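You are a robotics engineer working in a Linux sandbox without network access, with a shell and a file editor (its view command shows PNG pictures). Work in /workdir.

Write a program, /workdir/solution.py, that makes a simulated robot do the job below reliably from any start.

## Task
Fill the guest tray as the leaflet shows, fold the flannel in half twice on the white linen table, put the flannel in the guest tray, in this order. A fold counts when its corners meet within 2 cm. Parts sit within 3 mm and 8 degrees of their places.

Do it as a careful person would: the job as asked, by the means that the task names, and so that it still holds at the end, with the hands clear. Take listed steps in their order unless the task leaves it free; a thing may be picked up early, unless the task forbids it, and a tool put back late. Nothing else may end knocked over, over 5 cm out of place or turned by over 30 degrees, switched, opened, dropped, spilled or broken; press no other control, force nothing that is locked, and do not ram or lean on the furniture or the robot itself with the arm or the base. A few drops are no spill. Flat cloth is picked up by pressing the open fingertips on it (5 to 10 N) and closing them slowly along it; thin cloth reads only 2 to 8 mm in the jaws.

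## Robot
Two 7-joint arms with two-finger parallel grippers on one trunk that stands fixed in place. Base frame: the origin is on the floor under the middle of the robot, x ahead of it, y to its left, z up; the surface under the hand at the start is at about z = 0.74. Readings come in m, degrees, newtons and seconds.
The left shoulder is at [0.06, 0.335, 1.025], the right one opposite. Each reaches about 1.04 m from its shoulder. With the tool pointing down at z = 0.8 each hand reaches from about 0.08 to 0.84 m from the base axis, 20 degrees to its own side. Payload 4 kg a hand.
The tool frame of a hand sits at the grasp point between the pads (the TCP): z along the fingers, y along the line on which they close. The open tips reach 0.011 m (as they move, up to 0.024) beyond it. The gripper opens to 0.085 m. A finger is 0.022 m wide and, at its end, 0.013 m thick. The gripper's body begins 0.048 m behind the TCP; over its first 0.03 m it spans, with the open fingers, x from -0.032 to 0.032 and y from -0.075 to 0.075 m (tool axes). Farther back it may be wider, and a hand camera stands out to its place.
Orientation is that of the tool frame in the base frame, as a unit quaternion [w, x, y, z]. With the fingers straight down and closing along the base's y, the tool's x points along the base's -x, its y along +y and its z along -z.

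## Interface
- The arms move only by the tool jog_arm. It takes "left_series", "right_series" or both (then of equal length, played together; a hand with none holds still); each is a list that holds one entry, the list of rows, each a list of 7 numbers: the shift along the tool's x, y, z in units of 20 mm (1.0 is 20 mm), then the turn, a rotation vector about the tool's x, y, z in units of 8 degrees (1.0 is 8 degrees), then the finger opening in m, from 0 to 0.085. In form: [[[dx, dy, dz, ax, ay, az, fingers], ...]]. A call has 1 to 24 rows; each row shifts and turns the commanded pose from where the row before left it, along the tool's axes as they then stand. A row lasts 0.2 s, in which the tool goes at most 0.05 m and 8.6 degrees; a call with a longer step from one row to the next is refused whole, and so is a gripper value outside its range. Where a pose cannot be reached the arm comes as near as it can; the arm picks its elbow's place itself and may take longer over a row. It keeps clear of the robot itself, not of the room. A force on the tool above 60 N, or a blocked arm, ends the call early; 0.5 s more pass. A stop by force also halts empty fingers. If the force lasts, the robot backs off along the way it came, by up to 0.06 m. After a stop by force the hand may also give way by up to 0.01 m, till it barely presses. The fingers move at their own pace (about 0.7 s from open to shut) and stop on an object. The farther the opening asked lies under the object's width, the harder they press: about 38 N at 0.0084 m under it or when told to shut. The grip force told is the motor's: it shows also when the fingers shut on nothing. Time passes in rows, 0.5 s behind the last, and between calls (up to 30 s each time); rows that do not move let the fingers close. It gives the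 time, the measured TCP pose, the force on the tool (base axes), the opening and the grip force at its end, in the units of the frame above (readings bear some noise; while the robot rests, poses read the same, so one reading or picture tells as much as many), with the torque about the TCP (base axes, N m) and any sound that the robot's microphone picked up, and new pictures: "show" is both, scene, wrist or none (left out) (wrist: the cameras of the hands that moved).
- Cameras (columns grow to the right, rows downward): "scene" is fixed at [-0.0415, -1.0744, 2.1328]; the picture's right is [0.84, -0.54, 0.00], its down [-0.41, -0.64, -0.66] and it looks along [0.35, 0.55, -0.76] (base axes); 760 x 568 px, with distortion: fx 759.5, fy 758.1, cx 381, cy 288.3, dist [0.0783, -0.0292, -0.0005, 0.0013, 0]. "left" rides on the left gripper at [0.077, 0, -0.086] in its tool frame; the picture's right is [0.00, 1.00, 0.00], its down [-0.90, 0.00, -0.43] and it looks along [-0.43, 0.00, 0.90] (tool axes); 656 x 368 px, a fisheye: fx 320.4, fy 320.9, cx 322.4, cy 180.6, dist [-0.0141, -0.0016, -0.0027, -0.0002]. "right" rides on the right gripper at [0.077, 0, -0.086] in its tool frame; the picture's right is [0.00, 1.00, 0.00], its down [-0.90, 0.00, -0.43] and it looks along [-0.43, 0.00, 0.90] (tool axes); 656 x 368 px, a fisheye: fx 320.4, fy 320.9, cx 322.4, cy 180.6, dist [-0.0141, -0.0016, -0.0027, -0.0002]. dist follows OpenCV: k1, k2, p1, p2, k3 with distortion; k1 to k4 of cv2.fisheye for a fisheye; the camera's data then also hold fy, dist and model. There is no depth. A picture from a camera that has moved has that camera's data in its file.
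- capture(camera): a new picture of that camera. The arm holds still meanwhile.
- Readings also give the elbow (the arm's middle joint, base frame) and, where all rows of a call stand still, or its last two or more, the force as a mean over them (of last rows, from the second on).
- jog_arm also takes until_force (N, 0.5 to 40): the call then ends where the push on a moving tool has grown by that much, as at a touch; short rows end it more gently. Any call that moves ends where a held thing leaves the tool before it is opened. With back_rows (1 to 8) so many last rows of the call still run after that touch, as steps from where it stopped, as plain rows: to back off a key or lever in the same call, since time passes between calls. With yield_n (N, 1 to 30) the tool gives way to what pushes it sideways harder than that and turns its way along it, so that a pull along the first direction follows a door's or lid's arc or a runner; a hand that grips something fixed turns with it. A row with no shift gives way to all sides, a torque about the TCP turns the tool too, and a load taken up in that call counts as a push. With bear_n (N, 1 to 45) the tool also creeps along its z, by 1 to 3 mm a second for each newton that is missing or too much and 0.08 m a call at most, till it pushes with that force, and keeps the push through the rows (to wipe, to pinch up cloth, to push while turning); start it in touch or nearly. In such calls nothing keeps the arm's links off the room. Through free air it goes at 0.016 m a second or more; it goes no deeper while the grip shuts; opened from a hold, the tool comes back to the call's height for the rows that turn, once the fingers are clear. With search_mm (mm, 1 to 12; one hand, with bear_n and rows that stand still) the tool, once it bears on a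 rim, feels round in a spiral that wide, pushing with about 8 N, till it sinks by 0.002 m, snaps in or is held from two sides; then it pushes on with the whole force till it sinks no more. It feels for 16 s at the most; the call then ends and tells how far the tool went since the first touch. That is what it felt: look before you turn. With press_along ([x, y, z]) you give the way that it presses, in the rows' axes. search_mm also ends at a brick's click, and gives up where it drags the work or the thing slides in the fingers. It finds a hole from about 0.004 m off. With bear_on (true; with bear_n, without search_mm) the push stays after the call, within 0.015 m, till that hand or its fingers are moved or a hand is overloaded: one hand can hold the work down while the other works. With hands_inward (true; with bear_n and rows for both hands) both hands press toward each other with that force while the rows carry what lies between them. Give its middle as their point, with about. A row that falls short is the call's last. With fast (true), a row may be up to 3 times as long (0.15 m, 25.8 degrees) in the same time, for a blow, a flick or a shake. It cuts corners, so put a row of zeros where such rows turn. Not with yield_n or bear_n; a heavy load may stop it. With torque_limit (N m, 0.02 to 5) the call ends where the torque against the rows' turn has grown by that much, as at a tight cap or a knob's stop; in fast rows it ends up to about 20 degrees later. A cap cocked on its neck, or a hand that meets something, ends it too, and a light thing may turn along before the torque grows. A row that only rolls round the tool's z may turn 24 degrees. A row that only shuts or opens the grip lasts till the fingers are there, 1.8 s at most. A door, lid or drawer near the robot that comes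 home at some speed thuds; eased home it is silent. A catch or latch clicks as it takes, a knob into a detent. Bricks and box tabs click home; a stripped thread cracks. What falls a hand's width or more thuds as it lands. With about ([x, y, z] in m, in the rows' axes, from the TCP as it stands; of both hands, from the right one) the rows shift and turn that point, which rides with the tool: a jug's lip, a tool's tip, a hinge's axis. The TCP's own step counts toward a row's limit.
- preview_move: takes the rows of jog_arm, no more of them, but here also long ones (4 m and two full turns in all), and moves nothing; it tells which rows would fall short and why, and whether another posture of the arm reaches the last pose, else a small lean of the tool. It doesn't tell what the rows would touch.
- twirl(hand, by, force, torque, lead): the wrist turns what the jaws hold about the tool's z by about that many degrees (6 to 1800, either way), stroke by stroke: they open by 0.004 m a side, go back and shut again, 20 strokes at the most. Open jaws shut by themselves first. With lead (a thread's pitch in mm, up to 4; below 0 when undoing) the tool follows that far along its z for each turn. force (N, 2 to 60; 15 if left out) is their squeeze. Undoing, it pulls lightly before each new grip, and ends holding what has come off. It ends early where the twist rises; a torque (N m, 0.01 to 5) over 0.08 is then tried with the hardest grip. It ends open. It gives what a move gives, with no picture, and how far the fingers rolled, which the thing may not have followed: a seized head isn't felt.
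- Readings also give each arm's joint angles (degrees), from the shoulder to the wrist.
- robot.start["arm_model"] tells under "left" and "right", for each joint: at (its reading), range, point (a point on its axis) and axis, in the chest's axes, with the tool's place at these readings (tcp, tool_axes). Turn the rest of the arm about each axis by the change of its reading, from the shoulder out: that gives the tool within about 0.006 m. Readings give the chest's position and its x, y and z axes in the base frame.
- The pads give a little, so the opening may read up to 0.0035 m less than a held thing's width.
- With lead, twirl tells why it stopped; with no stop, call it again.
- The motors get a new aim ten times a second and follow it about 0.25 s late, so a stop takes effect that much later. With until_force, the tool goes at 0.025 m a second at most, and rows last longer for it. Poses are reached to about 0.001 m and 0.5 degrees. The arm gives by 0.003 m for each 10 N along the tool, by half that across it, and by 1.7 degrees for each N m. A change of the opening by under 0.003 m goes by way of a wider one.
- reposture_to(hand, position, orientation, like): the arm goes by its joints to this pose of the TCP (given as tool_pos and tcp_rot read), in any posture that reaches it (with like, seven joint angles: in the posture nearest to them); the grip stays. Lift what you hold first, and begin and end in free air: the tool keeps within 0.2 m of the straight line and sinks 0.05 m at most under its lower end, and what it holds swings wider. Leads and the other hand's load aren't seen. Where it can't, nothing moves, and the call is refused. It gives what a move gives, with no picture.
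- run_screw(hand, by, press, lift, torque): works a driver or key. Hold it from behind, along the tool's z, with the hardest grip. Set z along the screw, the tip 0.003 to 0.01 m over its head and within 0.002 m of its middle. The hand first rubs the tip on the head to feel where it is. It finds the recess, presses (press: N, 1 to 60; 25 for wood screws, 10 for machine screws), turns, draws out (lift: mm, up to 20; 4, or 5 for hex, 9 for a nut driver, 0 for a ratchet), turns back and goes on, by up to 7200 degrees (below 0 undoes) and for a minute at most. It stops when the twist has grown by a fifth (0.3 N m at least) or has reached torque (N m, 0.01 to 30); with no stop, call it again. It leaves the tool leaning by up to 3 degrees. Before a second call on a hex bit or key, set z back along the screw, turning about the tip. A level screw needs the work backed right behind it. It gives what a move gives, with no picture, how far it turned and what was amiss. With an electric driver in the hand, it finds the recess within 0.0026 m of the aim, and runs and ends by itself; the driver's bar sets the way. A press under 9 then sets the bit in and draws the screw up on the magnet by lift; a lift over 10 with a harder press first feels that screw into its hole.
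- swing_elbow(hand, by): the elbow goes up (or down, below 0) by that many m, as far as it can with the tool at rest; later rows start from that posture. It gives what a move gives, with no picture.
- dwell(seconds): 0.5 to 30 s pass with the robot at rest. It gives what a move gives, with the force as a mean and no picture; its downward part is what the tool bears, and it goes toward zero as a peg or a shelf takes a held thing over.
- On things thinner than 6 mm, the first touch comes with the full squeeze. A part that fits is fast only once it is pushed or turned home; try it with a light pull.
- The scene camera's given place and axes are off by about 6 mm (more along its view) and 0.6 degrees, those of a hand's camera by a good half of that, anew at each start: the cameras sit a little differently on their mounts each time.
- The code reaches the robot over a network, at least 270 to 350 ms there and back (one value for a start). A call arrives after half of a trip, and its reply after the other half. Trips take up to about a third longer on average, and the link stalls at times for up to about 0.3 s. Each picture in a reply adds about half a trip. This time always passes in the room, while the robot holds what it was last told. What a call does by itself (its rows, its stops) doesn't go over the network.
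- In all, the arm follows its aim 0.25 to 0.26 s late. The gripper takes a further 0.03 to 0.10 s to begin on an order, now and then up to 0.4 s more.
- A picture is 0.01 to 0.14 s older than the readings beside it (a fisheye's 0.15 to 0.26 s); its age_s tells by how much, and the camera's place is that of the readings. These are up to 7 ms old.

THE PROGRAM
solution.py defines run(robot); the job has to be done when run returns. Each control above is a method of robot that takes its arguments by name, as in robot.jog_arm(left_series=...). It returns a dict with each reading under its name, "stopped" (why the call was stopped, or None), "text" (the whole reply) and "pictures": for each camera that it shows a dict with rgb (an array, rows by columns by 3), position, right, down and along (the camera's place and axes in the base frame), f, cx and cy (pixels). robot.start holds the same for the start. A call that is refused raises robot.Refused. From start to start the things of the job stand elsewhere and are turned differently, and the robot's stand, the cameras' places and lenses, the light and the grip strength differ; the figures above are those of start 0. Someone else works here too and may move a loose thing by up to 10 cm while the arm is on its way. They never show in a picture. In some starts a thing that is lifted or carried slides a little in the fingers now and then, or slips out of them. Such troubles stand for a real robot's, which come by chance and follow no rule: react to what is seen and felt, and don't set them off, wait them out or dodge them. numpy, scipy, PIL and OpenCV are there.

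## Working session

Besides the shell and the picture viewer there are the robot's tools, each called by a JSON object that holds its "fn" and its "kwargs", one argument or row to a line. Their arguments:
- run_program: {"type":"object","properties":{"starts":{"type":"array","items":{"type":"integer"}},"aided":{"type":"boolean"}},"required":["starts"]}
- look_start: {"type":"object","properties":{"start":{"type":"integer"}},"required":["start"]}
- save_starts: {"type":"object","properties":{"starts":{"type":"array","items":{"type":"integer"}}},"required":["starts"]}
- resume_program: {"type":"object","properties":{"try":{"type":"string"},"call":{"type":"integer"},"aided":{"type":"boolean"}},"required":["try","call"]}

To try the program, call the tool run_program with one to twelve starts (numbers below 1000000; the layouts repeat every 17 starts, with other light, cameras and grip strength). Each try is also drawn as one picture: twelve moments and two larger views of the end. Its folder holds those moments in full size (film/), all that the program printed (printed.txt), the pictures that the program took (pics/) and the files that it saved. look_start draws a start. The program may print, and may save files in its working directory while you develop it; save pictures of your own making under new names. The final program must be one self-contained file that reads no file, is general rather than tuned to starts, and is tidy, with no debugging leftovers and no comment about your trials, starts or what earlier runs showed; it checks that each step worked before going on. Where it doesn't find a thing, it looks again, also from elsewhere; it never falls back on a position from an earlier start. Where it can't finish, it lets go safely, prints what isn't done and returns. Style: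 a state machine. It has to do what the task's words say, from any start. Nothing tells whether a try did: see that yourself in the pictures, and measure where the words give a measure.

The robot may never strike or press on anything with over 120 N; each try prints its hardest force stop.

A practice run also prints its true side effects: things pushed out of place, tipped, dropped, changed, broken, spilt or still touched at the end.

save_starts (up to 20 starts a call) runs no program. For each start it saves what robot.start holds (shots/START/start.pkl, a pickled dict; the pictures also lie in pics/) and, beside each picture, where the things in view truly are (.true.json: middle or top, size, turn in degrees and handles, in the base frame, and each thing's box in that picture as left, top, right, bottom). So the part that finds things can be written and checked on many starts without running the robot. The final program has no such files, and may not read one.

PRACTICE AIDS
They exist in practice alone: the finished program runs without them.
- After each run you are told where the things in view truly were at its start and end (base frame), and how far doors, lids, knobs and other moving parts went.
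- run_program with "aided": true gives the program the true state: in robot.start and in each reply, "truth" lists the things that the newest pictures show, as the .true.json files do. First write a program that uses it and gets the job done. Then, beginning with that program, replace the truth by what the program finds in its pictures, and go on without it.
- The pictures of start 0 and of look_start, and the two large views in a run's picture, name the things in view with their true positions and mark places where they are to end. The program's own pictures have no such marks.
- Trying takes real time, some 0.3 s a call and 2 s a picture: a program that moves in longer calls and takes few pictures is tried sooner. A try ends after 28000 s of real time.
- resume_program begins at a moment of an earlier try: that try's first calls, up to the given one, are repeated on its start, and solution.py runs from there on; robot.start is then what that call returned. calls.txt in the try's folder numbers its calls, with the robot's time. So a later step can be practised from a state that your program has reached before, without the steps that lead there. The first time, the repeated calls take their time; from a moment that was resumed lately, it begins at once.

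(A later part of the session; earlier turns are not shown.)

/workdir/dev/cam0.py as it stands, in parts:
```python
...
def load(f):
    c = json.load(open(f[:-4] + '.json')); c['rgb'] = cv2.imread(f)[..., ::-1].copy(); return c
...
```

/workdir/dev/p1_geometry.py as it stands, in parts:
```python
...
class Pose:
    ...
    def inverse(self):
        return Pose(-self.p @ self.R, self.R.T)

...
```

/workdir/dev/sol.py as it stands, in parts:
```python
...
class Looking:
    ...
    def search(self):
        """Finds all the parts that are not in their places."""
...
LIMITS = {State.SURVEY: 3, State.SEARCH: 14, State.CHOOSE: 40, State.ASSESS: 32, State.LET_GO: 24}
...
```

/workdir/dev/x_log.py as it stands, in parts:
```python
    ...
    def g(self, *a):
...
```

{"fn": "run_program", "kwargs": {
  "starts": [51,52,53,55,56,57,60,62,63,64,65,67],
  "aided": true
}}

```text
start 51: the program ran to its end; ended at 1897 s after 448 calls; force stops 0; side effects: none; picture: runs/054_start51/film.png
truly, at the start (base frame, m): guest tray middle [0.603, -0.04, 0.754], turned -71.0 degrees; guest soap dish middle [0.428, -0.256, 0.753], turned -95.0 degrees; guest soap middle [0.385, -0.364, 0.751], turned -47.0 degrees; rinsing tumbler middle [0.707, -0.283, 0.783], turned -47.0 degrees; cotton pad jar middle [0.825, -0.258, 0.763], turned 97.0 degrees; jar lid middle [0.529, -0.511, 0.755], turned -13.0 degrees; small shampoo bottle middle [0.563, -0.401, 0.78], turned -155.0 degrees; small conditioner bottle middle [0.699, -0.464, 0.78], turned 71.0 degrees; small lotion bottle middle [0.456, -0.4, 0.78], turned 4.0 degrees; flannel middle [0.632, 0.219, 0.758]; white linen table top [0.685, 0.05, 0.74], turned 90.0 degrees; guest tray top [0.527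, -0.065, 0.746], turned -71.0 degrees
truly, at the end (base frame, m): guest tray middle [0.603, -0.041, 0.754], turned -72.0 degrees; guest soap dish middle [0.428, -0.256, 0.753], turned -95.0 degrees; guest soap middle [0.385, -0.364, 0.751], turned -47.0 degrees; rinsing tumbler middle [0.707, -0.283, 0.783], turned -47.0 degrees; cotton pad jar middle [0.825, -0.258, 0.763], turned 97.0 degrees; jar lid middle [0.525, -0.513, 0.755], turned -17.0 degrees; small shampoo bottle middle [0.724, 0.072, 0.786], turned -133.0 degrees; small conditioner bottle middle [0.699, -0.464, 0.78], turned 71.0 degrees; small lotion bottle middle [0.456, -0.4, 0.78], turned 4.0 degrees; flannel middle [0.632, 0.219, 0.758]; white linen table top [0.685, 0.05, 0.74], turned 90.0 degrees; guest tray top [0.526, -0.066, 0.746], turned -72.0 degrees
PLACE: dropped
PICK: the orange bottle is not where it was
SEARCH: the orange bottle is not in sight
SEARCH: the orange bottle is not in sight
SEARCH: the orange bottle is not in sight
SEARCH: the orange bottle is not in sight
SEARCH: the orange bottle is not in sight
SEARCH: the orange bottle is not in sight
SEARCH: the orange bottle is not in sight
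SEARCH: the orange bottle is not in sight
SEARCH: the orange bottle is not in sight
SEARCH: the orange bottle is not in sight
SEARCH: the orange bottle is not in sight
Not done: the orange bottle is not in its place; the green bottle is not in its place; the blue bottle is not in its place; the jar is not in its place; the lid is not in its place; the tumbler is not in its place; the dish is not in its place; the soap is not in its place; the flannel is not folded twice; the flannel is not in the tray

start 52: the program ran to its end; ended at 1868 s after 518 calls; force stops 0; side effects: none; picture: runs/054_start52/film.png
truly, at the start (base frame, m): guest tray middle [0.607, 0.129, 0.754], turned -81.0 degrees; guest soap dish middle [0.517, -0.07, 0.753], turned 154.0 degrees; guest soap middle [0.52, -0.331, 0.751], turned -117.0 degrees; rinsing tumbler middle [0.66, -0.31, 0.783], turned 76.0 degrees; cotton pad jar middle [0.528, -0.198, 0.763], turned 12.0 degrees; jar lid middle [0.648, -0.223, 0.755], turned 53.0 degrees; small shampoo bottle middle [0.419, -0.179, 0.78], turned -32.0 degrees; small conditioner bottle middle [0.707, -0.044, 0.78], turned 101.0 degrees; small lotion bottle middle [0.422, -0.106, 0.78], turned -143.0 degrees; flannel middle [0.642, 0.398, 0.756]; white linen table top [0.735, 0.15, 0.74], turned 90.0 degrees; guest tray top [0.527, 0.116, 0.746], turned -81.0 degrees
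truly, at the end (base frame, m): guest tray middle [0.607, 0.129, 0.754], turned -81.0 degrees; guest soap dish middle [0.517, -0.07, 0.753], turned 153.0 degrees; guest soap middle [0.52, -0.331, 0.751], turned -117.0 degrees; rinsing tumbler middle [0.66, -0.31, 0.783], turned 76.0 degrees; cotton pad jar middle [0.528, -0.198, 0.763], turned 12.0 degrees; jar lid middle [0.648, -0.223, 0.755], turned 53.0 degrees; small shampoo bottle middle [0.714, 0.211, 0.772], turned -77.0 degrees; small conditioner bottle middle [0.706, 0.175, 0.788], turned 98.0 degrees; small lotion bottle middle [0.756, 0.154, 0.786], turned 38.0 degrees; flannel middle [0.642, 0.398, 0.756]; white linen table top [0.735, 0.15, 0.74], turned 90.0 degrees; guest tray top [0.527, 0.117, 0.746], turned -81.0 degrees
PLACE: dropped
PLACE: dropped
PLACE: reposture_to was refused: it found no way there; nothing moved
PUT_BACK: reposture_to was refused: it found no way there; nothing moved
PICK: the green bottle is not where it was
PICK: the green bottle is not where it was
PICK: the green bottle is not where it was
PICK: the green bottle is not where it was
PICK: the green bottle is not where it was
PICK: the green bottle is not where it was
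CHOOSE: there is no way to take the orange bottle
CHOOSE: there is no way to take the orange bottle
CHOOSE: there is no way to take the orange bottle
Not done: the orange bottle is not in its place; the blue bottle is not in its place; the jar is not in its place; the lid is not in its place; the tumbler is not in its place; the dish is not in its place; the soap is not in its place; the flannel is not folded twice; the flannel is not in the tray

start 53: the program ran to its end; ended at 498 s after 147 calls; force stops 0; side effects: none; picture: runs/054_start53/film.png
truly, at the start (base frame, m): guest tray middle [0.564, -0.002, 0.754], turned 85.0 degrees; guest soap dish middle [0.614, -0.218, 0.753], turned 42.0 degrees; guest soap middle [0.561, -0.343, 0.751], turned 40.0 degrees; rinsing tumbler middle [0.478, -0.194, 0.783], turned -141.0 degrees; cotton pad jar middle [0.439, -0.388, 0.763], turned -78.0 degrees; jar lid middle [0.643, -0.324, 0.755], turned -17.0 degrees; small shampoo bottle middle [0.714, -0.203, 0.78], turned -87.0 degrees; small conditioner bottle middle [0.463, -0.317, 0.78], turned -45.0 degrees; small lotion bottle middle [0.772, -0.249, 0.78], turned -142.0 degrees; flannel middle [0.557, 0.397, 0.754]; white linen table top [0.685, 0.15, 0.74], turned 90.0 degrees; guest tray top [0.645, -0.009, 0.746], turned 85.0 degrees
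truly, at the end (base frame, m): guest tray middle [0.564, -0.002, 0.754], turned 85.0 degrees; guest soap dish middle [0.614, -0.218, 0.753], turned 42.0 degrees; guest soap middle [0.561, -0.343, 0.751], turned 40.0 degrees; rinsing tumbler middle [0.478, -0.194, 0.783], turned -141.0 degrees; cotton pad jar middle [0.439, -0.388, 0.763], turned -78.0 degrees; jar lid middle [0.643, -0.324, 0.755], turned -17.0 degrees; small shampoo bottle middle [0.714, -0.203, 0.78], turned -87.0 degrees; small conditioner bottle middle [0.429, -0.329, 0.754], turned -70.0 degrees; small lotion bottle middle [0.772, -0.249, 0.78], turned -142.0 degrees; flannel middle [0.557, 0.397, 0.754]; white linen table top [0.685, 0.15, 0.74], turned 90.0 degrees; guest tray top [0.645, -0.009, 0.746], turned 85.0 degrees
PLACE: dropped
CHOOSE: there is no way to take the blue bottle
CHOOSE: there is no way to take the blue bottle
CHOOSE: there is no way to take the blue bottle
CHOOSE: there is no way to take the blue bottle
CHOOSE: there is no way to take the blue bottle
CHOOSE: there is no way to take the blue bottle
CHOOSE: there is no way to take the blue bottle
CHOOSE: there is no way to take the blue bottle
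CHOOSE: there is no way to take the blue bottle
CHOOSE: there is no way to take the blue bottle
CHOOSE: there is no way to take the blue bottle
CHOOSE: there is no way to take the blue bottle
CHOOSE: there is no way to take the blue bottle
Not done: the orange bottle is not in its place; the green bottle is not in its place; the blue bottle is not in its place; the jar is not in its place; the lid is not in its place; the tumbler is not in its place; the dish is not in its place; the soap is not in its place; the flannel is not folded twice; the flannel is not in the tray

start 55: the program ran to its end; ended at 1858 s after 469 calls; force stops 0; side effects: none; picture: runs/054_start55/film.png
truly, at the start (base frame, m): guest tray middle [0.714, -0.116, 0.754], turned -78.0 degrees; guest soap dish middle [0.639, -0.347, 0.753], turned -90.0 degrees; guest soap middle [0.591, -0.477, 0.751], turned 9.0 degrees; rinsing tumbler middle [0.775, -0.464, 0.783], turned 20.0 degrees; cotton pad jar middle [0.554, -0.359, 0.763], turned 18.0 degrees; jar lid middle [0.79, -0.34, 0.755], turned -149.0 degrees; small shampoo bottle middle [0.48, -0.493, 0.78], turned 140.0 degrees; small conditioner bottle middle [0.686, -0.477, 0.78], turned 81.0 degrees; small lotion bottle middle [0.619, -0.568, 0.78], turned 48.0 degrees; flannel middle [0.611, 0.119, 0.755]; white linen table top [0.785, -0.05, 0.74], turned 90.0 degrees; guest tray top [0.635, -0.133, 0.746], turned -78.0 degrees
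truly, at the end (base frame, m): guest tray middle [0.714, -0.116, 0.754], turned -78.0 degrees; guest soap dish middle [0.639, -0.347, 0.753], turned -90.0 degrees; guest soap middle [0.591, -0.477, 0.751], turned 9.0 degrees; rinsing tumbler middle [0.775, -0.464, 0.783], turned 20.0 degrees; cotton pad jar middle [0.537, -0.431, 0.764], turned 32.0 degrees; jar lid middle [0.79, -0.34, 0.755], turned -149.0 degrees; small shampoo bottle middle [0.846, -0.016, 0.786], turned 141.0 degrees; small conditioner bottle middle [0.813, -0.058, 0.786], turned 93.0 degrees; small lotion bottle middle [0.862, -0.083, 0.786], turned 71.0 degrees; flannel middle [0.611, 0.119, 0.755]; white linen table top [0.785, -0.05, 0.74], turned 90.0 degrees; guest tray top [0.635, -0.132, 0.746], turned -78.0 degrees
PLACE: dropped
PLACE: dropped
PLACE: reposture_to was refused: it found no way there; nothing moved
PLACE: reposture_to was refused: it found no way there; nothing moved
SEARCH: the jar is not in sight
SEARCH: the jar is not in sight
SEARCH: the jar is not in sight
SEARCH: the jar is not in sight
SEARCH: the jar is not in sight
SEARCH: the jar is not in sight
Not done: the jar is not in its place; the lid is not in its place; the tumbler is not in its place; the dish is not in its place; the soap is not in its place; the flannel is not folded twice; the flannel is not in the tray

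start 56: the program ran to its end; ended at 1877 s after 471 calls; force stops 0; side effects: none; picture: runs/054_start56/film.png
truly, at the start (base frame, m): guest tray middle [0.614, -0.087, 0.754], turned 75.0 degrees; guest soap dish middle [0.475, -0.342, 0.753], turned -18.0 degrees; guest soap middle [0.604, -0.548, 0.751], turned -155.0 degrees; rinsing tumbler middle [0.92, -0.328, 0.783], turned -111.0 degrees; cotton pad jar middle [0.573, -0.343, 0.763], turned 11.0 degrees; jar lid middle [0.742, -0.427, 0.755], turned -160.0 degrees; small shampoo bottle middle [0.798, -0.353, 0.78], turned -140.0 degrees; small conditioner bottle middle [0.646, -0.363, 0.78], turned 55.0 degrees; small lotion bottle middle [0.583, -0.422, 0.78], turned 169.0 degrees; flannel middle [0.592, 0.209, 0.755]; white linen table top [0.735, 0.0, 0.74], turned 90.0 degrees; guest tray top [0.692, -0.107, 0.746], turned 75.0 degrees
truly, at the end (base frame, m): guest tray middle [0.614, -0.087, 0.754], turned 75.0 degrees; guest soap dish middle [0.556, -0.113, 0.759], turned 75.0 degrees; guest soap middle [0.556, -0.108, 0.771], turned -105.0 degrees; rinsing tumbler middle [0.581, -0.024, 0.789], turned -96.0 degrees; cotton pad jar middle [0.5, 0.005, 0.769], turned 20.0 degrees; jar lid middle [0.5, 0.004, 0.799], turned -118.0 degrees; small shampoo bottle middle [0.697, -0.109, 0.786], turned -145.0 degrees; small conditioner bottle middle [0.5, -0.095, 0.786], turned 53.0 degrees; small lotion bottle middle [0.467, -0.05, 0.786], turned 164.0 degrees; flannel middle [0.592, 0.209, 0.755]; white linen table top [0.735, 0.0, 0.74], turned 90.0 degrees; guest tray top [0.692, -0.108, 0.746], turned 75.0 degrees
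PLACE: dropped
PICK: the fingers did not close on the jar
PLACE: dropped
PLACE: dropped
PLACE: the tray is not where it was
SEARCH: the jar is not in sight
SEARCH: the jar is not in sight
SEARCH: the jar is not in sight
SEARCH: the jar is not in sight
SEARCH: the jar is not in sight
SEARCH: the jar is not in sight
SEARCH: the jar is not in sight
Not done: the orange bottle is not in its place; the jar is not in its place; the lid is not in its place; the tumbler is not in its place; the dish is not in its place; the soap is not in its place; the flannel is not folded twice; the flannel is not in the tray

start 57: the program ran to its end; ended at 1191 s after 339 calls; force stops 0; side effects: none; picture: runs/054_start57/film.png
truly, at the start (base frame, m): guest tray middle [0.642, 0.013, 0.754], turned 64.0 degrees; guest soap dish middle [0.459, -0.218, 0.753], turned -20.0 degrees; guest soap middle [0.437, -0.306, 0.751], turned -32.0 degrees; rinsing tumbler middle [0.636, -0.408, 0.783], turned -144.0 degrees; cotton pad jar middle [0.551, -0.476, 0.763], turned 169.0 degrees; jar lid middle [0.734, -0.233, 0.755], turned 88.0 degrees; small shampoo bottle middle [0.51, -0.402, 0.78], turned 161.0 degrees; small conditioner bottle middle [0.801, -0.392, 0.78], turned 117.0 degrees; small lotion bottle middle [0.569, -0.191, 0.78], turned 113.0 degrees; flannel middle [0.611, 0.334, 0.755]; white linen table top [0.735, 0.1, 0.74], turned 90.0 degrees; guest tray top [0.715, -0.022, 0.746], turned 64.0 degrees
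truly, at the end (base frame, m): guest tray middle [0.642, 0.013, 0.754], turned 64.0 degrees; guest soap dish middle [0.581, -0.002, 0.759], turned 64.0 degrees; guest soap middle [0.437, -0.306, 0.751], turned -32.0 degrees; rinsing tumbler middle [0.622, 0.082, 0.789], turned -128.0 degrees; cotton pad jar middle [0.549, 0.125, 0.769], turned -176.0 degrees; jar lid middle [0.549, 0.124, 0.799], turned 94.0 degrees; small shampoo bottle middle [0.476, 0.015, 0.786], turned 175.0 degrees; small conditioner bottle middle [0.53, 0.027, 0.786], turned -178.0 degrees; small lotion bottle middle [0.506, 0.077, 0.786], turned -179.0 degrees; flannel middle [0.611, 0.334, 0.755]; white linen table top [0.735, 0.1, 0.74], turned 90.0 degrees; guest tray top [0.715, -0.022, 0.746], turned 64.0 degrees
PLACE: dropped
PICK: the fingers did not close on the tumbler
PICK: the fingers met something on the way to the dish
PLACE: dropped
Not done: the orange bottle is not in its place; the green bottle is not in its place; the blue bottle is not in its place; the jar is not in its place; the lid is not in its place; the tumbler is not in its place; the soap is not in its place; the flannel is not folded twice; the flannel is not in the tray

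start 60: the program ran to its end; ended at 2377 s after 587 calls; force stops 0; side effects: none; picture: runs/054_start60/film.png
truly, at the start (base frame, m): guest tray middle [0.563, 0.08, 0.754], turned -109.0 degrees; guest soap dish middle [0.417, -0.155, 0.753], turned -29.0 degrees; guest soap middle [0.649, -0.34, 0.751], turned 111.0 degrees; rinsing tumbler middle [0.567, -0.173, 0.783], turned -116.0 degrees; cotton pad jar middle [0.816, -0.243, 0.763], turned 41.0 degrees; jar lid middle [0.696, -0.204, 0.755], turned 172.0 degrees; small shampoo bottle middle [0.588, -0.357, 0.78], turned 9.0 degrees; small conditioner bottle middle [0.506, -0.325, 0.78], turned 112.0 degrees; small lotion bottle middle [0.412, -0.25, 0.78], turned 104.0 degrees; flannel middle [0.612, 0.394, 0.756]; white linen table top [0.685, 0.15, 0.74], turned 90.0 degrees; guest tray top [0.486, 0.107, 0.746], turned -109.0 degrees
truly, at the end (base frame, m): guest tray middle [0.563, 0.081, 0.754], turned -109.0 degrees; guest soap dish middle [0.487, 0.11, 0.759], turned 71.0 degrees; guest soap middle [0.649, -0.34, 0.751], turned 111.0 degrees; rinsing tumbler middle [0.593, 0.016, 0.789], turned -4.0 degrees; cotton pad jar middle [0.669, -0.02, 0.769], turned 63.0 degrees; jar lid middle [0.669, -0.019, 0.799], turned -159.0 degrees; small shampoo bottle middle [0.727, 0.099, 0.786], turned 10.0 degrees; small conditioner bottle middle [0.677, 0.08, 0.786], turned -112.0 degrees; small lotion bottle middle [0.706, 0.034, 0.786], turned 65.0 degrees; flannel middle [0.612, 0.394, 0.756]; white linen table top [0.685, 0.15, 0.74], turned 90.0 degrees; guest tray top [0.486, 0.107, 0.746], turned -109.0 degrees
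PLACE: dropped
PLACE: dropped
PICK: the fingers did not close on the lid
PLACE: dropped
SEARCH: the jar is not in sight
SEARCH: the jar is not in sight
SEARCH: the jar is not in sight
SEARCH: the jar is not in sight
SEARCH: the jar is not in sight
SEARCH: the jar is not in sight
SEARCH: the jar is not in sight
Not done: the jar is not in its place; the lid is not in its place; the tumbler is not in its place; the dish is not in its place; the soap is not in its place; the flannel is not folded twice; the flannel is not in the tray

start 62: the program ran to its end; ended at 1680 s after 403 calls; force stops 0; side effects: guest shampoo on the floor; picture: runs/054_start62/film.png
truly, at the start (base frame, m): guest tray middle [0.601, -0.127, 0.754], turned 86.0 degrees; guest soap dish middle [0.484, -0.381, 0.753], turned -88.0 degrees; guest soap middle [0.536, -0.505, 0.751], turned -166.0 degrees; rinsing tumbler middle [0.736, -0.518, 0.783], turned -176.0 degrees; cotton pad jar middle [0.683, -0.379, 0.763], turned -163.0 degrees; jar lid middle [0.63, -0.511, 0.755], turned 3.0 degrees; small shampoo bottle middle [0.426, -0.591, 0.78], turned 120.0 degrees; small conditioner bottle middle [0.564, -0.391, 0.78], turned -174.0 degrees; small lotion bottle middle [0.471, -0.463, 0.78], turned 19.0 degrees; flannel middle [0.568, 0.195, 0.756]; white linen table top [0.735, -0.05, 0.74], turned 90.0 degrees; guest tray top [0.682, -0.133, 0.746], turned 86.0 degrees
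truly, at the end (base frame, m): guest tray middle [0.602, -0.127, 0.754], turned 86.0 degrees; guest soap dish middle [0.484, -0.381, 0.753], turned -88.0 degrees; guest soap middle [0.536, -0.505, 0.751], turned -166.0 degrees; rinsing tumbler middle [0.736, -0.518, 0.783], turned -176.0 degrees; cotton pad jar middle [0.683, -0.379, 0.763], turned -163.0 degrees; jar lid middle [0.63, -0.511, 0.755], turned 3.0 degrees; small shampoo bottle middle [-0.114, -0.361, 0.014], turned 59.0 degrees; small conditioner bottle middle [0.491, -0.156, 0.786], turned -179.0 degrees; small lotion bottle middle [0.453, -0.119, 0.786], turned 65.0 degrees; flannel middle [0.568, 0.195, 0.756]; white linen table top [0.735, -0.05, 0.74], turned 90.0 degrees; guest tray top [0.682, -0.133, 0.746], turned 86.0 degrees
PLACE: dropped
SEARCH: the orange bottle is not in sight
SEARCH: the orange bottle is not in sight
SEARCH: the orange bottle is not in sight
SEARCH: the orange bottle is not in sight
SEARCH: the orange bottle is not in sight
SEARCH: the orange bottle is not in sight
SEARCH: the orange bottle is not in sight
SEARCH: the orange bottle is not in sight
SEARCH: the orange bottle is not in sight
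SEARCH: the orange bottle is not in sight
SEARCH: the orange bottle is not in sight
SEARCH: the orange bottle is not in sight
Not done: the orange bottle is not in its place; the jar is not in its place; the lid is not in its place; the tumbler is not in its place; the dish is not in its place; the soap is not in its place; the flannel is not folded twice; the flannel is not in the tray

start 63: the program ran to its end; ended at 1370 s after 362 calls; force stops 0; side effects: none; picture: runs/054_start63/film.png
truly, at the start (base frame, m): guest tray middle [0.568, -0.06, 0.754], turned -103.0 degrees; guest soap dish middle [0.398, -0.266, 0.753], turned -120.0 degrees; guest soap middle [0.602, -0.375, 0.751], turned -165.0 degrees; rinsing tumbler middle [0.758, -0.337, 0.783], turned 121.0 degrees; cotton pad jar middle [0.669, -0.453, 0.763], turned 61.0 degrees; jar lid middle [0.521, -0.305, 0.755], turned 18.0 degrees; small shampoo bottle middle [0.382, -0.377, 0.78], turned 162.0 degrees; small conditioner bottle middle [0.594, -0.232, 0.78], turned -31.0 degrees; small lotion bottle middle [0.631, -0.302, 0.78], turned -94.0 degrees; flannel middle [0.569, 0.277, 0.757]; white linen table top [0.685, 0.05, 0.74], turned 90.0 degrees; guest tray top [0.489, -0.043, 0.746], turned -103.0 degrees
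truly, at the end (base frame, m): guest tray middle [0.567, -0.06, 0.754], turned -103.0 degrees; guest soap dish middle [0.398, -0.266, 0.753], turned -120.0 degrees; guest soap middle [0.602, -0.375, 0.751], turned -165.0 degrees; rinsing tumbler middle [0.837, -0.311, 0.767], turned 109.0 degrees; cotton pad jar middle [0.683, -0.148, 0.769], turned 88.0 degrees; jar lid middle [0.683, -0.148, 0.799], turned 16.0 degrees; small shampoo bottle middle [0.729, -0.024, 0.786], turned 130.0 degrees; small conditioner bottle middle [0.681, -0.049, 0.786], turned -43.0 degrees; small lotion bottle middle [0.715, -0.091, 0.786], turned -77.0 degrees; flannel middle [0.569, 0.277, 0.757]; white linen table top [0.685, 0.05, 0.74], turned 90.0 degrees; guest tray top [0.488, -0.043, 0.746], turned -103.0 degrees
PLACE: dropped
PLACE: dropped
CHOOSE: there is no way to take the tumbler
CHOOSE: there is no way to take the tumbler
CHOOSE: there is no way to take the tumbler
CHOOSE: there is no way to take the tumbler
CHOOSE: there is no way to take the tumbler
CHOOSE: there is no way to take the tumbler
SEARCH: the jar is not in sight
SEARCH: the jar is not in sight
SEARCH: the jar is not in sight
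SEARCH: the jar is not in sight
SEARCH: the jar is not in sight
Not done: the orange bottle is not in its place; the green bottle is not in its place; the blue bottle is not in its place; the jar is not in its place; the lid is not in its place; the tumbler is not in its place; the dish is not in its place; the soap is not in its place; the flannel is not folded twice; the flannel is not in the tray

start 64: the program ran to its end; ended at 2496 s after 613 calls; force stops 0; side effects: none; picture: runs/054_start64/film.png
truly, at the start (base frame, m): guest tray middle [0.595, 0.039, 0.754], turned -84.0 degrees; guest soap dish middle [0.552, -0.154, 0.753], turned 25.0 degrees; guest soap middle [0.481, -0.246, 0.751], turned 5.0 degrees; rinsing tumbler middle [0.667, -0.293, 0.783], turned 176.0 degrees; cotton pad jar middle [0.803, -0.337, 0.763], turned 58.0 degrees; jar lid middle [0.664, -0.151, 0.755], turned 85.0 degrees; small shampoo bottle middle [0.438, -0.485, 0.78], turned 57.0 degrees; small conditioner bottle middle [0.606, -0.287, 0.78], turned 84.0 degrees; small lotion bottle middle [0.549, -0.437, 0.78], turned 151.0 degrees; flannel middle [0.57, 0.368, 0.759]; white linen table top [0.685, 0.1, 0.74], turned 90.0 degrees; guest tray top [0.514, 0.03, 0.746], turned -84.0 degrees; guest tray leaflet middle [0.919, 0.166, 0.873], turned -91.0 degrees
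truly, at the end (base frame, m): guest tray middle [0.595, 0.039, 0.754], turned -84.0 degrees; guest soap dish middle [0.639, 0.085, 0.759], turned 96.0 degrees; guest soap middle [0.514, 0.03, 0.757], turned 96.0 degrees; rinsing tumbler middle [0.649, -0.008, 0.789], turned 171.0 degrees; cotton pad jar middle [0.733, -0.007, 0.769], turned 136.0 degrees; jar lid middle [0.733, -0.006, 0.799], turned 82.0 degrees; small shampoo bottle middle [0.736, 0.125, 0.786], turned -61.0 degrees; small conditioner bottle middle [0.698, 0.087, 0.786], turned 110.0 degrees; small lotion bottle middle [0.745, 0.058, 0.786], turned -109.0 degrees; flannel middle [0.57, 0.368, 0.759]; guest tray top [0.514, 0.03, 0.746], turned -84.0 degrees
PLACE: dropped
PLACE: dropped
PLACE: dropped
PICK: the dish is not where it was
PICK: the green bottle is not where it was
SEARCH: the jar is not in sight
SEARCH: the jar is not in sight
SEARCH: the jar is not in sight
SEARCH: the jar is not in sight
SEARCH: the jar is not in sight
Not done: the blue bottle is not in its place; the jar is not in its place; the soap is not in its place; the flannel is not folded twice; the flannel is not in the tray

start 65: the program ran to its end; ended at 996 s after 299 calls; force stops 0; side effects: none; picture: runs/054_start65/film.png
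truly, at the start (base frame, m): guest tray middle [0.588, -0.033, 0.754], turned -90.0 degrees; guest soap dish middle [0.39, -0.198, 0.753], turned -8.0 degrees; guest soap middle [0.428, -0.448, 0.751], turned -154.0 degrees; rinsing tumbler middle [0.63, -0.338, 0.783], turned -85.0 degrees; cotton pad jar middle [0.748, -0.402, 0.763], turned 24.0 degrees; jar lid middle [0.48, -0.204, 0.755], turned -6.0 degrees; small shampoo bottle middle [0.627, -0.259, 0.78], turned 81.0 degrees; small conditioner bottle middle [0.528, -0.364, 0.78], turned 97.0 degrees; small lotion bottle middle [0.412, -0.337, 0.78], turned -82.0 degrees; flannel middle [0.63, 0.277, 0.755]; white linen table top [0.685, 0.05, 0.74], turned 90.0 degrees; guest tray top [0.507, -0.034, 0.746], turned -90.0 degrees; guest tray leaflet middle [0.911, 0.155, 0.873], turned -91.0 degrees
truly, at the end (base frame, m): guest tray middle [0.588, -0.033, 0.754], turned -90.0 degrees; guest soap dish middle [0.39, -0.198, 0.753], turned -8.0 degrees; guest soap middle [0.428, -0.448, 0.751], turned -154.0 degrees; rinsing tumbler middle [0.63, -0.338, 0.783], turned -85.0 degrees; cotton pad jar middle [0.748, -0.402, 0.763], turned 24.0 degrees; jar lid middle [0.48, -0.204, 0.755], turned -6.0 degrees; small shampoo bottle middle [0.738, 0.038, 0.786], turned 151.0 degrees; small conditioner bottle middle [0.627, -0.387, 0.754], turned 76.0 degrees; small lotion bottle middle [0.738, -0.03, 0.786], turned 89.0 degrees; flannel middle [0.63, 0.277, 0.755]; white linen table top [0.685, 0.05, 0.74], turned 90.0 degrees; guest tray top [0.507, -0.034, 0.746], turned -90.0 degrees
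PLACE: dropped
PLACE: dropped
CHOOSE: there is no way to take the blue bottle
CHOOSE: there is no way to take the blue bottle
CHOOSE: there is no way to take the blue bottle
CHOOSE: there is no way to take the blue bottle
CHOOSE: there is no way to take the blue bottle
INSPECT: reposture_to was refused: it found no way there; nothing moved
CHOOSE: there is no way to take the blue bottle
CHOOSE: there is no way to take the blue bottle
CHOOSE: there is no way to take the blue bottle
CHOOSE: there is no way to take the blue bottle
CHOOSE: there is no way to take the blue bottle
PICK: the fingers did not close on the orange bottle
Not done: the orange bottle is not in its place; the green bottle is not in its place; the blue bottle is not in its place; the jar is not in its place; the lid is not in its place; the tumbler is not in its place; the dish is not in its place; the soap is not in its place; the flannel is not folded twice; the flannel is not in the tray

start 67: the program ran to its end; ended at 1462 s after 381 calls; force stops 0; side effects: none; picture: runs/054_start67/film.png
truly, at the start (base frame, m): guest tray middle [0.535, 0.115, 0.754], turned -100.0 degrees; guest soap dish middle [0.459, -0.232, 0.753], turned -102.0 degrees; guest soap middle [0.698, -0.357, 0.751], turned 136.0 degrees; rinsing tumbler middle [0.502, -0.332, 0.783], turned -87.0 degrees; cotton pad jar middle [0.776, -0.276, 0.763], turned 18.0 degrees; jar lid middle [0.41, -0.4, 0.755], turned 75.0 degrees; small shampoo bottle middle [0.479, -0.427, 0.78], turned -137.0 degrees; small conditioner bottle middle [0.674, -0.202, 0.78], turned 141.0 degrees; small lotion bottle middle [0.527, -0.133, 0.78], turned 55.0 degrees; flannel middle [0.526, 0.382, 0.755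]; white linen table top [0.685, 0.15, 0.74], turned 90.0 degrees; guest tray top [0.455, 0.129, 0.746], turned -100.0 degrees
truly, at the end (base frame, m): guest tray middle [0.535, 0.115, 0.754], turned -100.0 degrees; guest soap dish middle [0.459, -0.232, 0.753], turned -102.0 degrees; guest soap middle [0.698, -0.357, 0.751], turned 136.0 degrees; rinsing tumbler middle [0.502, -0.332, 0.783], turned -87.0 degrees; cotton pad jar middle [0.776, -0.276, 0.763], turned 18.0 degrees; jar lid middle [0.41, -0.4, 0.755], turned 75.0 degrees; small shampoo bottle middle [0.695, 0.156, 0.786], turned -136.0 degrees; small conditioner bottle middle [0.644, -0.108, 0.754], turned 78.0 degrees; small lotion bottle middle [0.682, 0.089, 0.786], turned -106.0 degrees; flannel middle [0.526, 0.382, 0.755]; white linen table top [0.685, 0.15, 0.74], turned 90.0 degrees; guest tray top [0.455, 0.129, 0.746], turned -100.0 degrees
PLACE: dropped
PICK: stopped in row 3 (right hand): the held thing left the tool; the commanded pose is now the measured one
PLACE: dropped
PICK: the blue bottle is not where it was
PICK: the blue bottle is not where it was
PICK: the blue bottle is not where it was
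PICK: the blue bottle is not where it was
PICK: the blue bottle is not where it was
PICK: the blue bottle is not where it was
PICK: the blue bottle is not where it was
Not done: the orange bottle is not in its place; the green bottle is not in its place; the blue bottle is not in its place; the jar is not in its place; the lid is not in its place; the tumbler is not in its place; the dish is not in its place; the soap is not in its place; the flannel is not folded twice; the flannel is not in the tray
```

```bash
cd /workdir
cat > dev/plog.sh <<'EOF'
# usage: plog.sh RUN START [from-time] [lines]
grep -v " view \| call [0-9]* .*F\[\|fit check_tray\|swing_elbow\|LET_GO\|PUT_BACK\| CHOOSE " runs/$1_start$2/log.txt | awk -v t=${3:-0} '$1>=t' | cut -c1-170 | head -${4:-40}
EOF
sh dev/plog.sh 054 51 0 32; echo; sh dev/plog.sh 054 67 130 50
```

```text
   0.0 INJECT drops {np.str_('blue bottle'), np.str_('tumbler'), np.str_('orange bottle')} slides {np.str_('green bottle'), np.str_('dish')} soap off [True]
   0.0 SURVEY call 0
   8.2   fit find_tray tray [0, 1, 2, 3] share 0.42 n 850 d [-1.1 -2.9 0.0] [0.0 0.0 -0.2]
   8.2   fit find_tray tray [0, 1, 2, 3] share 0.37 n 729 d [-1.0 -3.5 0.0] [0.0 0.0 -0.4]
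  53.5   fit survey tray [1, 3, 4, 5, 6] share 0.94 n 1602 d [-0.5 3.0 -0.0] [0.0 0.0 0.7]
  53.5   fit survey tray [0, 2, 7, 8, 9, 10] share 0.93 n 1844 d [-0.4 3.0 -0.7] [0.0 0.0 0.4]
  53.5 SEARCH call 15
  87.9   plan orange bottle right price 0.7 tilt 25 >25 w 0.028 lean 0>0 facing 40>58 from [562.4 -401.6 740.0] to [723.8 74.1 745.3]
  87.9 PICK call 26
  97.9   fit check_part orange bottle [18] share 0.85 n 66 d [1.3 0.2 0.0] [0.0 0.0 0.0]
 112.5 INJECT drop orange bottle share 0.00 tip 0
 112.5 SEARCH call 34
 137.4   fit check_part green bottle [20, 21, 22, 23, 24, 25] share 0.75 n 130 d [0.0 0.1 0.0] [0.0 0.0 0.0]
 137.4   fit check_part blue bottle [20, 21, 22, 23, 24, 25] share 0.77 n 191 d [-0.3 0.0 0.0] [0.0 0.0 0.0]
 137.4   fit check_part jar [20, 21, 22, 23, 24, 25] share 0.77 n 191 d [0.1 -0.0 0.0] [0.0 0.0 0.0]
 137.4   fit check_part lid [20, 21, 22, 23, 24, 25] share 0.77 n 193 d [-4.4 -1.8 0.0] [0.0 0.0 0.0]
 137.4   fit check_part tumbler [20, 21, 22, 23, 24, 25] share 0.82 n 286 d [0.2 0.0 0.0] [0.0 0.0 0.0]
 137.4   fit check_part dish [20, 21, 22, 23, 24, 25] share 0.87 n 302 d [-0.0 -0.1 0.0] [0.0 0.0 0.1]
 137.4   fit check_part soap [20, 21, 22, 23, 24, 25] share 0.84 n 123 d [-0.4 0.0 0.0] [0.0 0.0 -0.2]
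 137.4   sightings orange bottle [20, 21, 22, 23, 24, 25] 18s [663.8 -427.0 754.0] lean 90
 186.4   reposture_to
 189.5   sightings orange bottle [26, 27, 28] 3s [664.2 -426.8 754.0] lean 90
 189.5   plan orange bottle right price 5.3 tilt 0 >0 w 0.028 lean 90>90 facing -74>-74 from [655.3 -395.5 754.0] to [576.1 -388.8 754.0]
 189.5 PICK call 50
 196.4   fit check_part orange bottle [29] share 0.59 n 88 d [0.0 2.0 0.0] [0.0 -0.0 -1.0]
 207.7 PLACE call 56
 224.0   fit check_part orange bottle [31] share 0.65 n 104 d [0.6 0.6 0.0] [0.0 0.0 -0.3]
 224.0   plan orange bottle right price 0.4 tilt 40 >50 w 0.028 lean 90>0 facing -74>-29 from [576.7 -388.2 754.0] to [585.0 -350.0 740.0]
 224.0 PICK call 63
 230.8   fit check_part orange bottle [32] share 0.67 n 67 d [0.1 -2.1 0.0] [0.0 0.0 0.4]
 230.8 SETBACK the orange bottle is not where it was
 230.8 SEARCH call 64

 145.0 SEARCH call 42
 188.6   fit check_part green bottle [22, 23, 24, 25, 26, 27] share 0.79 n 109 d [-0.3 -0.2 0.0] [0.0 0.0 0.0]
 188.6   fit check_part blue bottle [22, 23, 24, 25, 26, 27] share 0.89 n 148 d [0.0 -0.1 0.0] [0.0 0.0 0.0]
 188.6   fit check_part jar [22, 23, 24, 25, 26, 27] share 0.82 n 219 d [-0.1 0.2 0.0] [0.0 0.0 0.0]
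 188.6   fit check_part lid [22, 23, 24, 25, 26, 27] share 0.83 n 152 d [-0.2 -0.0 0.0] [0.0 0.0 0.0]
 188.6   fit check_part tumbler [22, 23, 24, 25, 26, 27] share 0.87 n 183 d [0.1 0.1 0.0] [0.0 0.0 0.0]
 188.6   fit check_part dish [22, 23, 24, 25, 26, 27] share 0.91 n 332 d [0.2 -0.3 0.0] [0.0 0.0 -0.1]
 188.6   fit check_part soap [22, 23, 24, 25, 26, 27] share 0.72 n 191 d [0.1 0.0 0.0] [0.0 0.0 0.1]
 188.6   sightings orange bottle [22, 23, 24, 25, 26, 27] 14s [694.8 155.9 778.5] lean 0
 244.1   reposture_to
 247.3   sightings orange bottle [28, 29, 30] 4s [694.5 156.3 778.1] lean 0
 247.3   plan green bottle right price 0.3 tilt 15 >15 w 0.028 lean 0>0 facing 30>30 from [527.7 -133.1 740.0] to [682.5 89.9 745.6]
 247.3 PICK call 65
 259.6   fit check_part green bottle [31] share 0.90 n 67 d [-0.1 0.8 0.0] [0.0 0.0 0.0]
 274.7 INJECT drop green bottle share 0.00 tip 3
 274.7 SEARCH call 74
 316.2   fit check_part blue bottle [33, 34, 35, 36, 37, 38] share 0.88 n 151 d [-0.3 0.2 0.0] [0.0 0.0 0.0]
 316.2   fit check_part jar [33, 34, 35, 36, 37, 38] share 0.82 n 224 d [0.1 -0.1 0.0] [0.0 0.0 0.0]
 316.2   fit check_part lid [33, 34, 35, 36, 37, 38] share 0.90 n 150 d [-0.0 0.0 0.0] [0.0 0.0 0.0]
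 316.2   fit check_part tumbler [33, 34, 35, 36, 37, 38] share 0.88 n 179 d [-0.3 -0.2 0.0] [0.0 0.0 0.0]
 316.2   fit check_part dish [33, 34, 35, 36, 37, 38] share 0.92 n 327 d [-0.2 -0.1 0.0] [0.0 0.0 0.3]
 316.2   fit check_part soap [33, 34, 35, 36, 37, 38] share 0.84 n 190 d [0.0 -0.1 0.0] [0.0 0.0 0.1]
 316.2   sightings green bottle [33, 34, 35, 36, 37, 38] 5s [573.0 -122.4 751.9] lean 90
 335.4   sightings green bottle [39, 40, 41] 2s [573.2 -123.1 754.0] lean 90
 335.4 INSPECT call 90
 368.3   reposture_to
 371.5   fit check_part orange bottle [42, 43, 44] share 0.78 n 185 d [-0.4 0.7 0.0] [0.0 0.0 0.0]
 371.5   plan green bottle right price 0.2 tilt 20 >70 w 0.028 lean 90>0 facing 12>57 from [541.4 -129.7 754.0] to [587.0 -70.0 740.0]
 371.5 PICK call 99
 376.0   fit check_part green bottle [45] share 0.67 n 107 d [-1.7 1.1 0.0] [-0.0 -0.0 -0.5]
 388.8 SETBACK stopped in row 3 (right hand): the held thing left the tool; the commanded pose is now the measured one
 388.8 SEARCH call 105
 422.9   fit check_part blue bottle [47, 48, 49, 50, 51, 52] share 0.87 n 151 d [0.2 -0.3 0.0] [0.0 0.0 0.0]
 422.9   fit check_part jar [47, 48, 49, 50, 51, 52] share 0.82 n 217 d [-0.1 -0.0 0.0] [0.0 0.0 0.0]
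 422.9   fit check_part lid [47, 48, 49, 50, 51, 52] share 0.84 n 152 d [-0.1 0.0 0.0] [0.0 0.0 0.0]
 422.9   fit check_part tumbler [47, 48, 49, 50, 51, 52] share 0.85 n 181 d [0.2 0.2 0.0] [0.0 0.0 0.0]
 422.9   fit check_part dish [47, 48, 49, 50, 51, 52] share 0.87 n 334 d [0.1 0.1 0.0] [0.0 0.0 -0.1]
 422.9   fit check_part soap [47, 48, 49, 50, 51, 52] share 0.76 n 192 d [0.0 -0.0 0.0] [0.0 0.0 -0.5]
 422.9   sightings green bottle [47, 48, 49, 50, 51, 52] 6s [507.9 -169.4 753.0] lean 90
 442.1   sightings green bottle [53, 54, 55] 2s [508.9 -168.9 754.0] lean 90
 442.1 INSPECT call 117
 466.4   fit check_part orange bottle [56, 57, 58] share 0.81 n 188 d [0.0 -0.1 0.0] [0.0 0.0 0.0]
 466.4   plan green bottle right price 0.6 tilt 30 >60 w 0.028 lean 90>0 facing 12>57 from [477.1 -175.6 754.0] to [455.3 129.4 745.6]
 466.4 PICK call 124
 471.4   fit check_part green bottle [59] share 0.72 n 98 d [-1.4 -0.0 0.0] [-0.0 0.0 0.1]
 483.2 PLACE call 130
 502.8   fit check_part green bottle [61] share 0.95 n 74 d [0.3 0.5 0.0] [0.0 0.0 0.0]
 502.8   plan green bottle left price 0.2 tilt 0 >0 w 0.028 lean 0>0 facing -43>-51 from [456.8 129.4 745.6] to [684.1 88.7 745.6]
 502.8 PICK call 137
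 512.8   fit check_part green bottle [62] share 0.99 n 80 d [0.3 0.3 0.0] [0.0 0.0 0.0]
```

```bash
cd /workdir; python3 - <<'EOF'
import pickle,numpy as np
for s in (57,60,65):
    V=pickle.load(open(f'runs/054_start{s}/rec.pkl','rb'))['views']
    print(s,['%d:%.0e'%(i,abs(v['tray'][1]@v['tray'][1].T-np.eye(3)).max()) for i,v in enumerate(V) if v['tray'] and i%12==0])
EOF
cat > dev/plog.sh <<'EOF'
# usage: plog.sh RUN START [from-time] [lines]
grep -v " view \| call [0-9]* .*F\[\|fit check_tray\|fit .*, .*, .*, \|LET_GO\|PUT_BACK\| CHOOSE \| PICK \| SURVEY\|fit find_tray" runs/$1_start$2/log.txt | awk -v t=${3:-0} '$1>=t' | sed 's/  */ /g; s/fit check_part/chk/; s/\[[0-9, ]*,[0-9, ]*\]//; s/np.str_//g; s/ bottle//' | cut -c1-150 | head -${4:-40}
EOF
sh dev/plog.sh 054 52 80 62
```

```text
57 ['12:2e-15', '24:6e-15', '36:5e-13', '48:1e-11', '60:3e-08', '72:3e-07', '84:7e-06', '96:2e-04', '108:2e-02', '120:2e-02']
60 ['12:5e-15', '24:4e-14', '36:1e-12', '48:3e-12', '60:1e-11', '72:6e-08', '84:6e-07', '96:2e-05', '108:5e-05', '120:1e-01', '132:1e-01', '144:1e-01', '156:2e-15', '168:2e-15', '180:5e-15', '192:5e-15', '204:2e-14', '216:5e-14', '228:5e-14', '240:1e-13', '252:1e-13', '264:4e-13']
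65 ['12:4e-15', '24:4e-14', '36:1e-13', '48:3e-11', '60:2e-10', '72:2e-09', '84:2e-08', '96:2e-06', '108:5e-06', '120:4e-05', '132:4e-04', '144:1e-02', '156:1e-01']
 83.2 SEARCH call 23
 110.8 swing_elbow
 122.7 plan orange right price 2.2 tilt 35 >35 w 0.028 lean 0>0 facing 70>39 from [419.1 -178.6 740.0] to [745.0 221.1 745.5]
 133.3 chk orange [18] share 1.00 n 73 d [0.3 -0.2 0.0] [0.0 0.0 0.0]
 149.4 INJECT drop orange share 0.47 tip -5
 149.4 SEARCH call 44
 179.6 swing_elbow
 191.4 sightings orange  15s [612.5 -71.3 754.0] lean 90 [740.6 211.2 765.8] lean 99
 224.4 swing_elbow
 229.0 sightings orange  3s [612.3 -71.6 754.0] lean 90
 229.0 plan orange right price 1.1 tilt 20 >70 w 0.028 lean 90>0 facing 111>21 from [623.9 -101.9 754.0] to [635.0 -420.0 740.0]
 241.8 chk orange [29] share 0.68 n 113 d [0.1 -1.6 0.0] [-0.0 -0.0 0.1]
 252.6 PLACE call 71
 262.7 swing_elbow
 281.1 chk orange [31] share 0.68 n 69 d [0.5 1.5 0.0] [0.0 0.0 0.0]
 281.1 plan orange right price 1.2 tilt 45 >45 w 0.028 lean 0>0 facing 1>29 from [635.5 -418.5 740.0] to [744.9 221.6 745.5]
 284.3 chk orange [32] share 0.99 n 75 d [1.0 0.3 0.0] [0.0 0.0 0.0]
 296.2 PLACE call 88
 318.0 chk orange [34] share 0.90 n 77 d [0.2 0.5 0.0] [0.0 0.0 0.0]
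 318.0 plan green right price 1.3 tilt 35 >35 w 0.028 lean 0>0 facing 70>49 from [421.9 -105.2 740.0] to [755.2 153.7 745.5]
 326.4 swing_elbow
 330.9 chk green [35] share 1.00 n 73 d [-0.3 -0.3 0.0] [0.0 0.0 0.0]
 346.2 INJECT drop green share 0.25 tip -13
 346.2 SEARCH call 108
 374.0 swing_elbow
 385.8 sightings green  5s [469.2 -87.7 754.4] lean 51
 404.0 sightings green  2s [470.1 -100.6 768.8] lean 117
 404.0 INSPECT call 124
 421.9 chk orange  share 0.70 n 205 d [-0.3 -0.4 0.0] [0.0 0.0 0.0]
 421.9 plan green right price 2.1 tilt 30 >60 w 0.028 lean 117>27 facing 238>58 from [485.4 -75.9 783.4] to [519.4 104.7 751.3]
 432.4 chk green [49] share 0.84 n 100 d [0.2 -0.4 0.0] [0.0 -0.0 -0.1]
 444.1 PLACE call 135
 465.5 chk green [51] share 0.29 n 95 d [3.5 -1.6 0.0] [0.0 -0.0 -3.4]
 465.5 SEARCH call 143
 473.8 swing_elbow
 506.8 sightings green  9s [553.9 130.3 760.0] lean 90
 531.7 sightings green  4s [553.4 129.4 759.5] lean 90
 531.7 INSPECT call 160
 552.7 swing_elbow
 567.8 reposture_to
 570.8 chk orange  share 0.69 n 205 d [0.0 0.0 0.0] [0.0 0.0 0.0]
 570.8 plan green left price 0.4 tilt 30 >60 w 0.028 lean 90>0 facing 56>11 from [535.2 102.2 759.5] to [527.1 116.8 745.5]
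 575.7 chk green [65] share 0.77 n 104 d [-1.0 -1.0 0.0] [-0.0 -0.0 0.2]
 586.3 PLACE call 175
 593.5 swing_elbow
 597.3 SETBACK reposture_to was refused: it found no way there; nothing moved
 601.5 swing_elbow
 604.1 SETBACK reposture_to was refused: it found no way there; nothing moved
 604.1 SEARCH call 183
 610.9 swing_elbow
 622.3 reposture_to
 645.3 swing_elbow
 657.3 sightings green  10s [585.3 187.7 768.6] lean 90
 683.6 sightings green  5s [584.7 189.0 765.3] lean 103
 683.6 INSPECT call 205
 704.5 swing_elbow
 720.9 reposture_to
 723.8 chk orange  share 0.69 n 205 d [-0.1 0.2 0.0] [0.0 0.0 0.0]
 723.8 plan green right price 2.1 tilt 65 >38 w 0.028 lean 103>0 facing 53>143 from [603.8 214.1 772.4] to [527.2 116.7 745.5]
 733.6 chk green [79] share 0.99 n 70 d [-0.3 0.6 0.0] [-0.0 0.0 0.6]
 733.6 SETBACK the green is not where it was
 733.6 SEARCH call 216
```

```bash
cd /workdir; sed -i 's/        return Pose(-self.p @ self.R, self.R.T)/        back = np.linalg.inv(self.R)\n        return Pose(-back @ self.p, back)/' dev/p1_geometry.py
cat > dev/calls.py <<'EOF'
import sys,re
run,s,a,b=sys.argv[1],sys.argv[2],int(sys.argv[3]),int(sys.argv[4])
T=re.split(r'^--- (\d+)\n',open(f'/workdir/runs/{run}_start{s}/texts.txt').read(),flags=re.M)
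for n,t in zip(T[1::2],T[2::2]):
    if a<=int(n)<=b:
        h=sys.argv[5]; g=lambda k:(re.search(h+'_'+k+r': (.*)',t) or [0,''])[1]
        rest=[l for l in t.splitlines() if not re.match(r'(left_|right_|t:|chest|truth|picture|\s*$)',l)]
        print(n,g('tool_pos'),g('joint angles'),' '.join(rest)[:260])
EOF
python3 dev/calls.py 054 52 173 179 left; sh dev/plog.sh 054 55 200 45 | grep -v "chk\|swing"
```

```text
173 [0.5564, 0.1351, 0.7757] [-0.4, 58.2, -13.5, 74.4, -17.1, 63.0, -54.2] left joints allow a turn about the tool's z of: [280.0, -140.0]
174 [0.5568, 0.135, 0.7755] [-0.4, 58.2, -13.5, 74.3, -17.1, 63.1, -54.2] left joints allow a turn about the tool's z of: [280.0, -140.0]
175 [0.556, 0.1353, 0.8845] [-0.2, 49.0, -13.3, 70.8, -17.6, 74.8, -58.8] left joints allow a turn about the tool's z of: [280.0, -130.0]
176 [0.5117, 0.1134, 0.895] [104.0, 76.5, 86.6, 130.9, 64.1, -22.9, -140.9] left joints allow a turn about the tool's z of: [330.0, -40.0]
177 [0.5119, 0.1135, 0.8948] [102.7, 69.5, 79.8, 130.9, 49.3, -15.2, -123.9] left hand out of reach, approached as far as the arm can: row 1
178 [0.5119, 0.1135, 0.8947] [102.7, 69.5, 79.8, 130.9, 49.3, -15.2, -124.0] left joints allow a turn about the tool's z of: [340.0, 0.0]
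179 [0.513, 0.1135, 0.9403] [105.3, 73.4, 94.7, 129.7, 79.4, -25.9, -149.6] left joints allow a turn about the tool's z of: [340.0, 0.0]
 203.8 sightings orange  5s
 225.4 sightings orange  2s
 260.9 sightings orange  11s [846.8 -15.1 778.5] lean 0 [790.4 -336.6 749.2] lean 59
 284.9 sightings orange  5s [846.2 -15.5 778.4] lean 0
 284.9 plan green right price 0.8 tilt 35 >35 w 0.028 lean 0>0 facing -10>22 from [619.9 -567.8 740.0] to [860.9 -82.8 745.7]
 309.4 INJECT drop green share 0.00 tip 17
 309.4 SEARCH call 91
 334.9 INSPECT call 98
 353.6 plan green right price 0.8 tilt 35 >35 w 0.028 lean 0>0 facing -10>22 from [635.7 -568.3 740.0] to [860.7 -83.1 745.7]
 370.4 PLACE call 111
 390.5 SEARCH call 119
 415.0 sightings green  9s [860.7 -83.0 778.5] lean 0
 440.8 sightings green  4s [861.1 -83.4 778.5] lean 0
 440.8 INSPECT call 133
 453.6 plan blue right price 0.5 tilt 25 >25 w 0.028 lean 0>0 facing 0>12 from [686.9 -477.0 740.0] to [812.1 -58.2 745.7]
 469.5 INJECT slide blue 17.7
 469.5 PLACE call 142
 497.7 SEARCH call 154
 529.5 sightings blue  10s [812.1 -57.6 778.5] lean 0
 549.2 sightings blue  5s [809.9 -60.6 778.3] lean 5
 549.2 INSPECT call 168
 562.6 plan jar right price 1.8 tilt 25 >25 w 0.048 lean 0>0 facing 40>22 from [553.9 -358.9 740.0] to [856.3 -147.9 745.7]
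 585.0 INJECT drop jar share 0.94 tip 3
 585.0 SEARCH call 179
 616.0 sightings jar  22s [856.9 -148.4 779.1] lean 153
 648.1 sightings jar  9s [857.3 -148.5 778.3] lean 148
 648.1 INSPECT call 193
```

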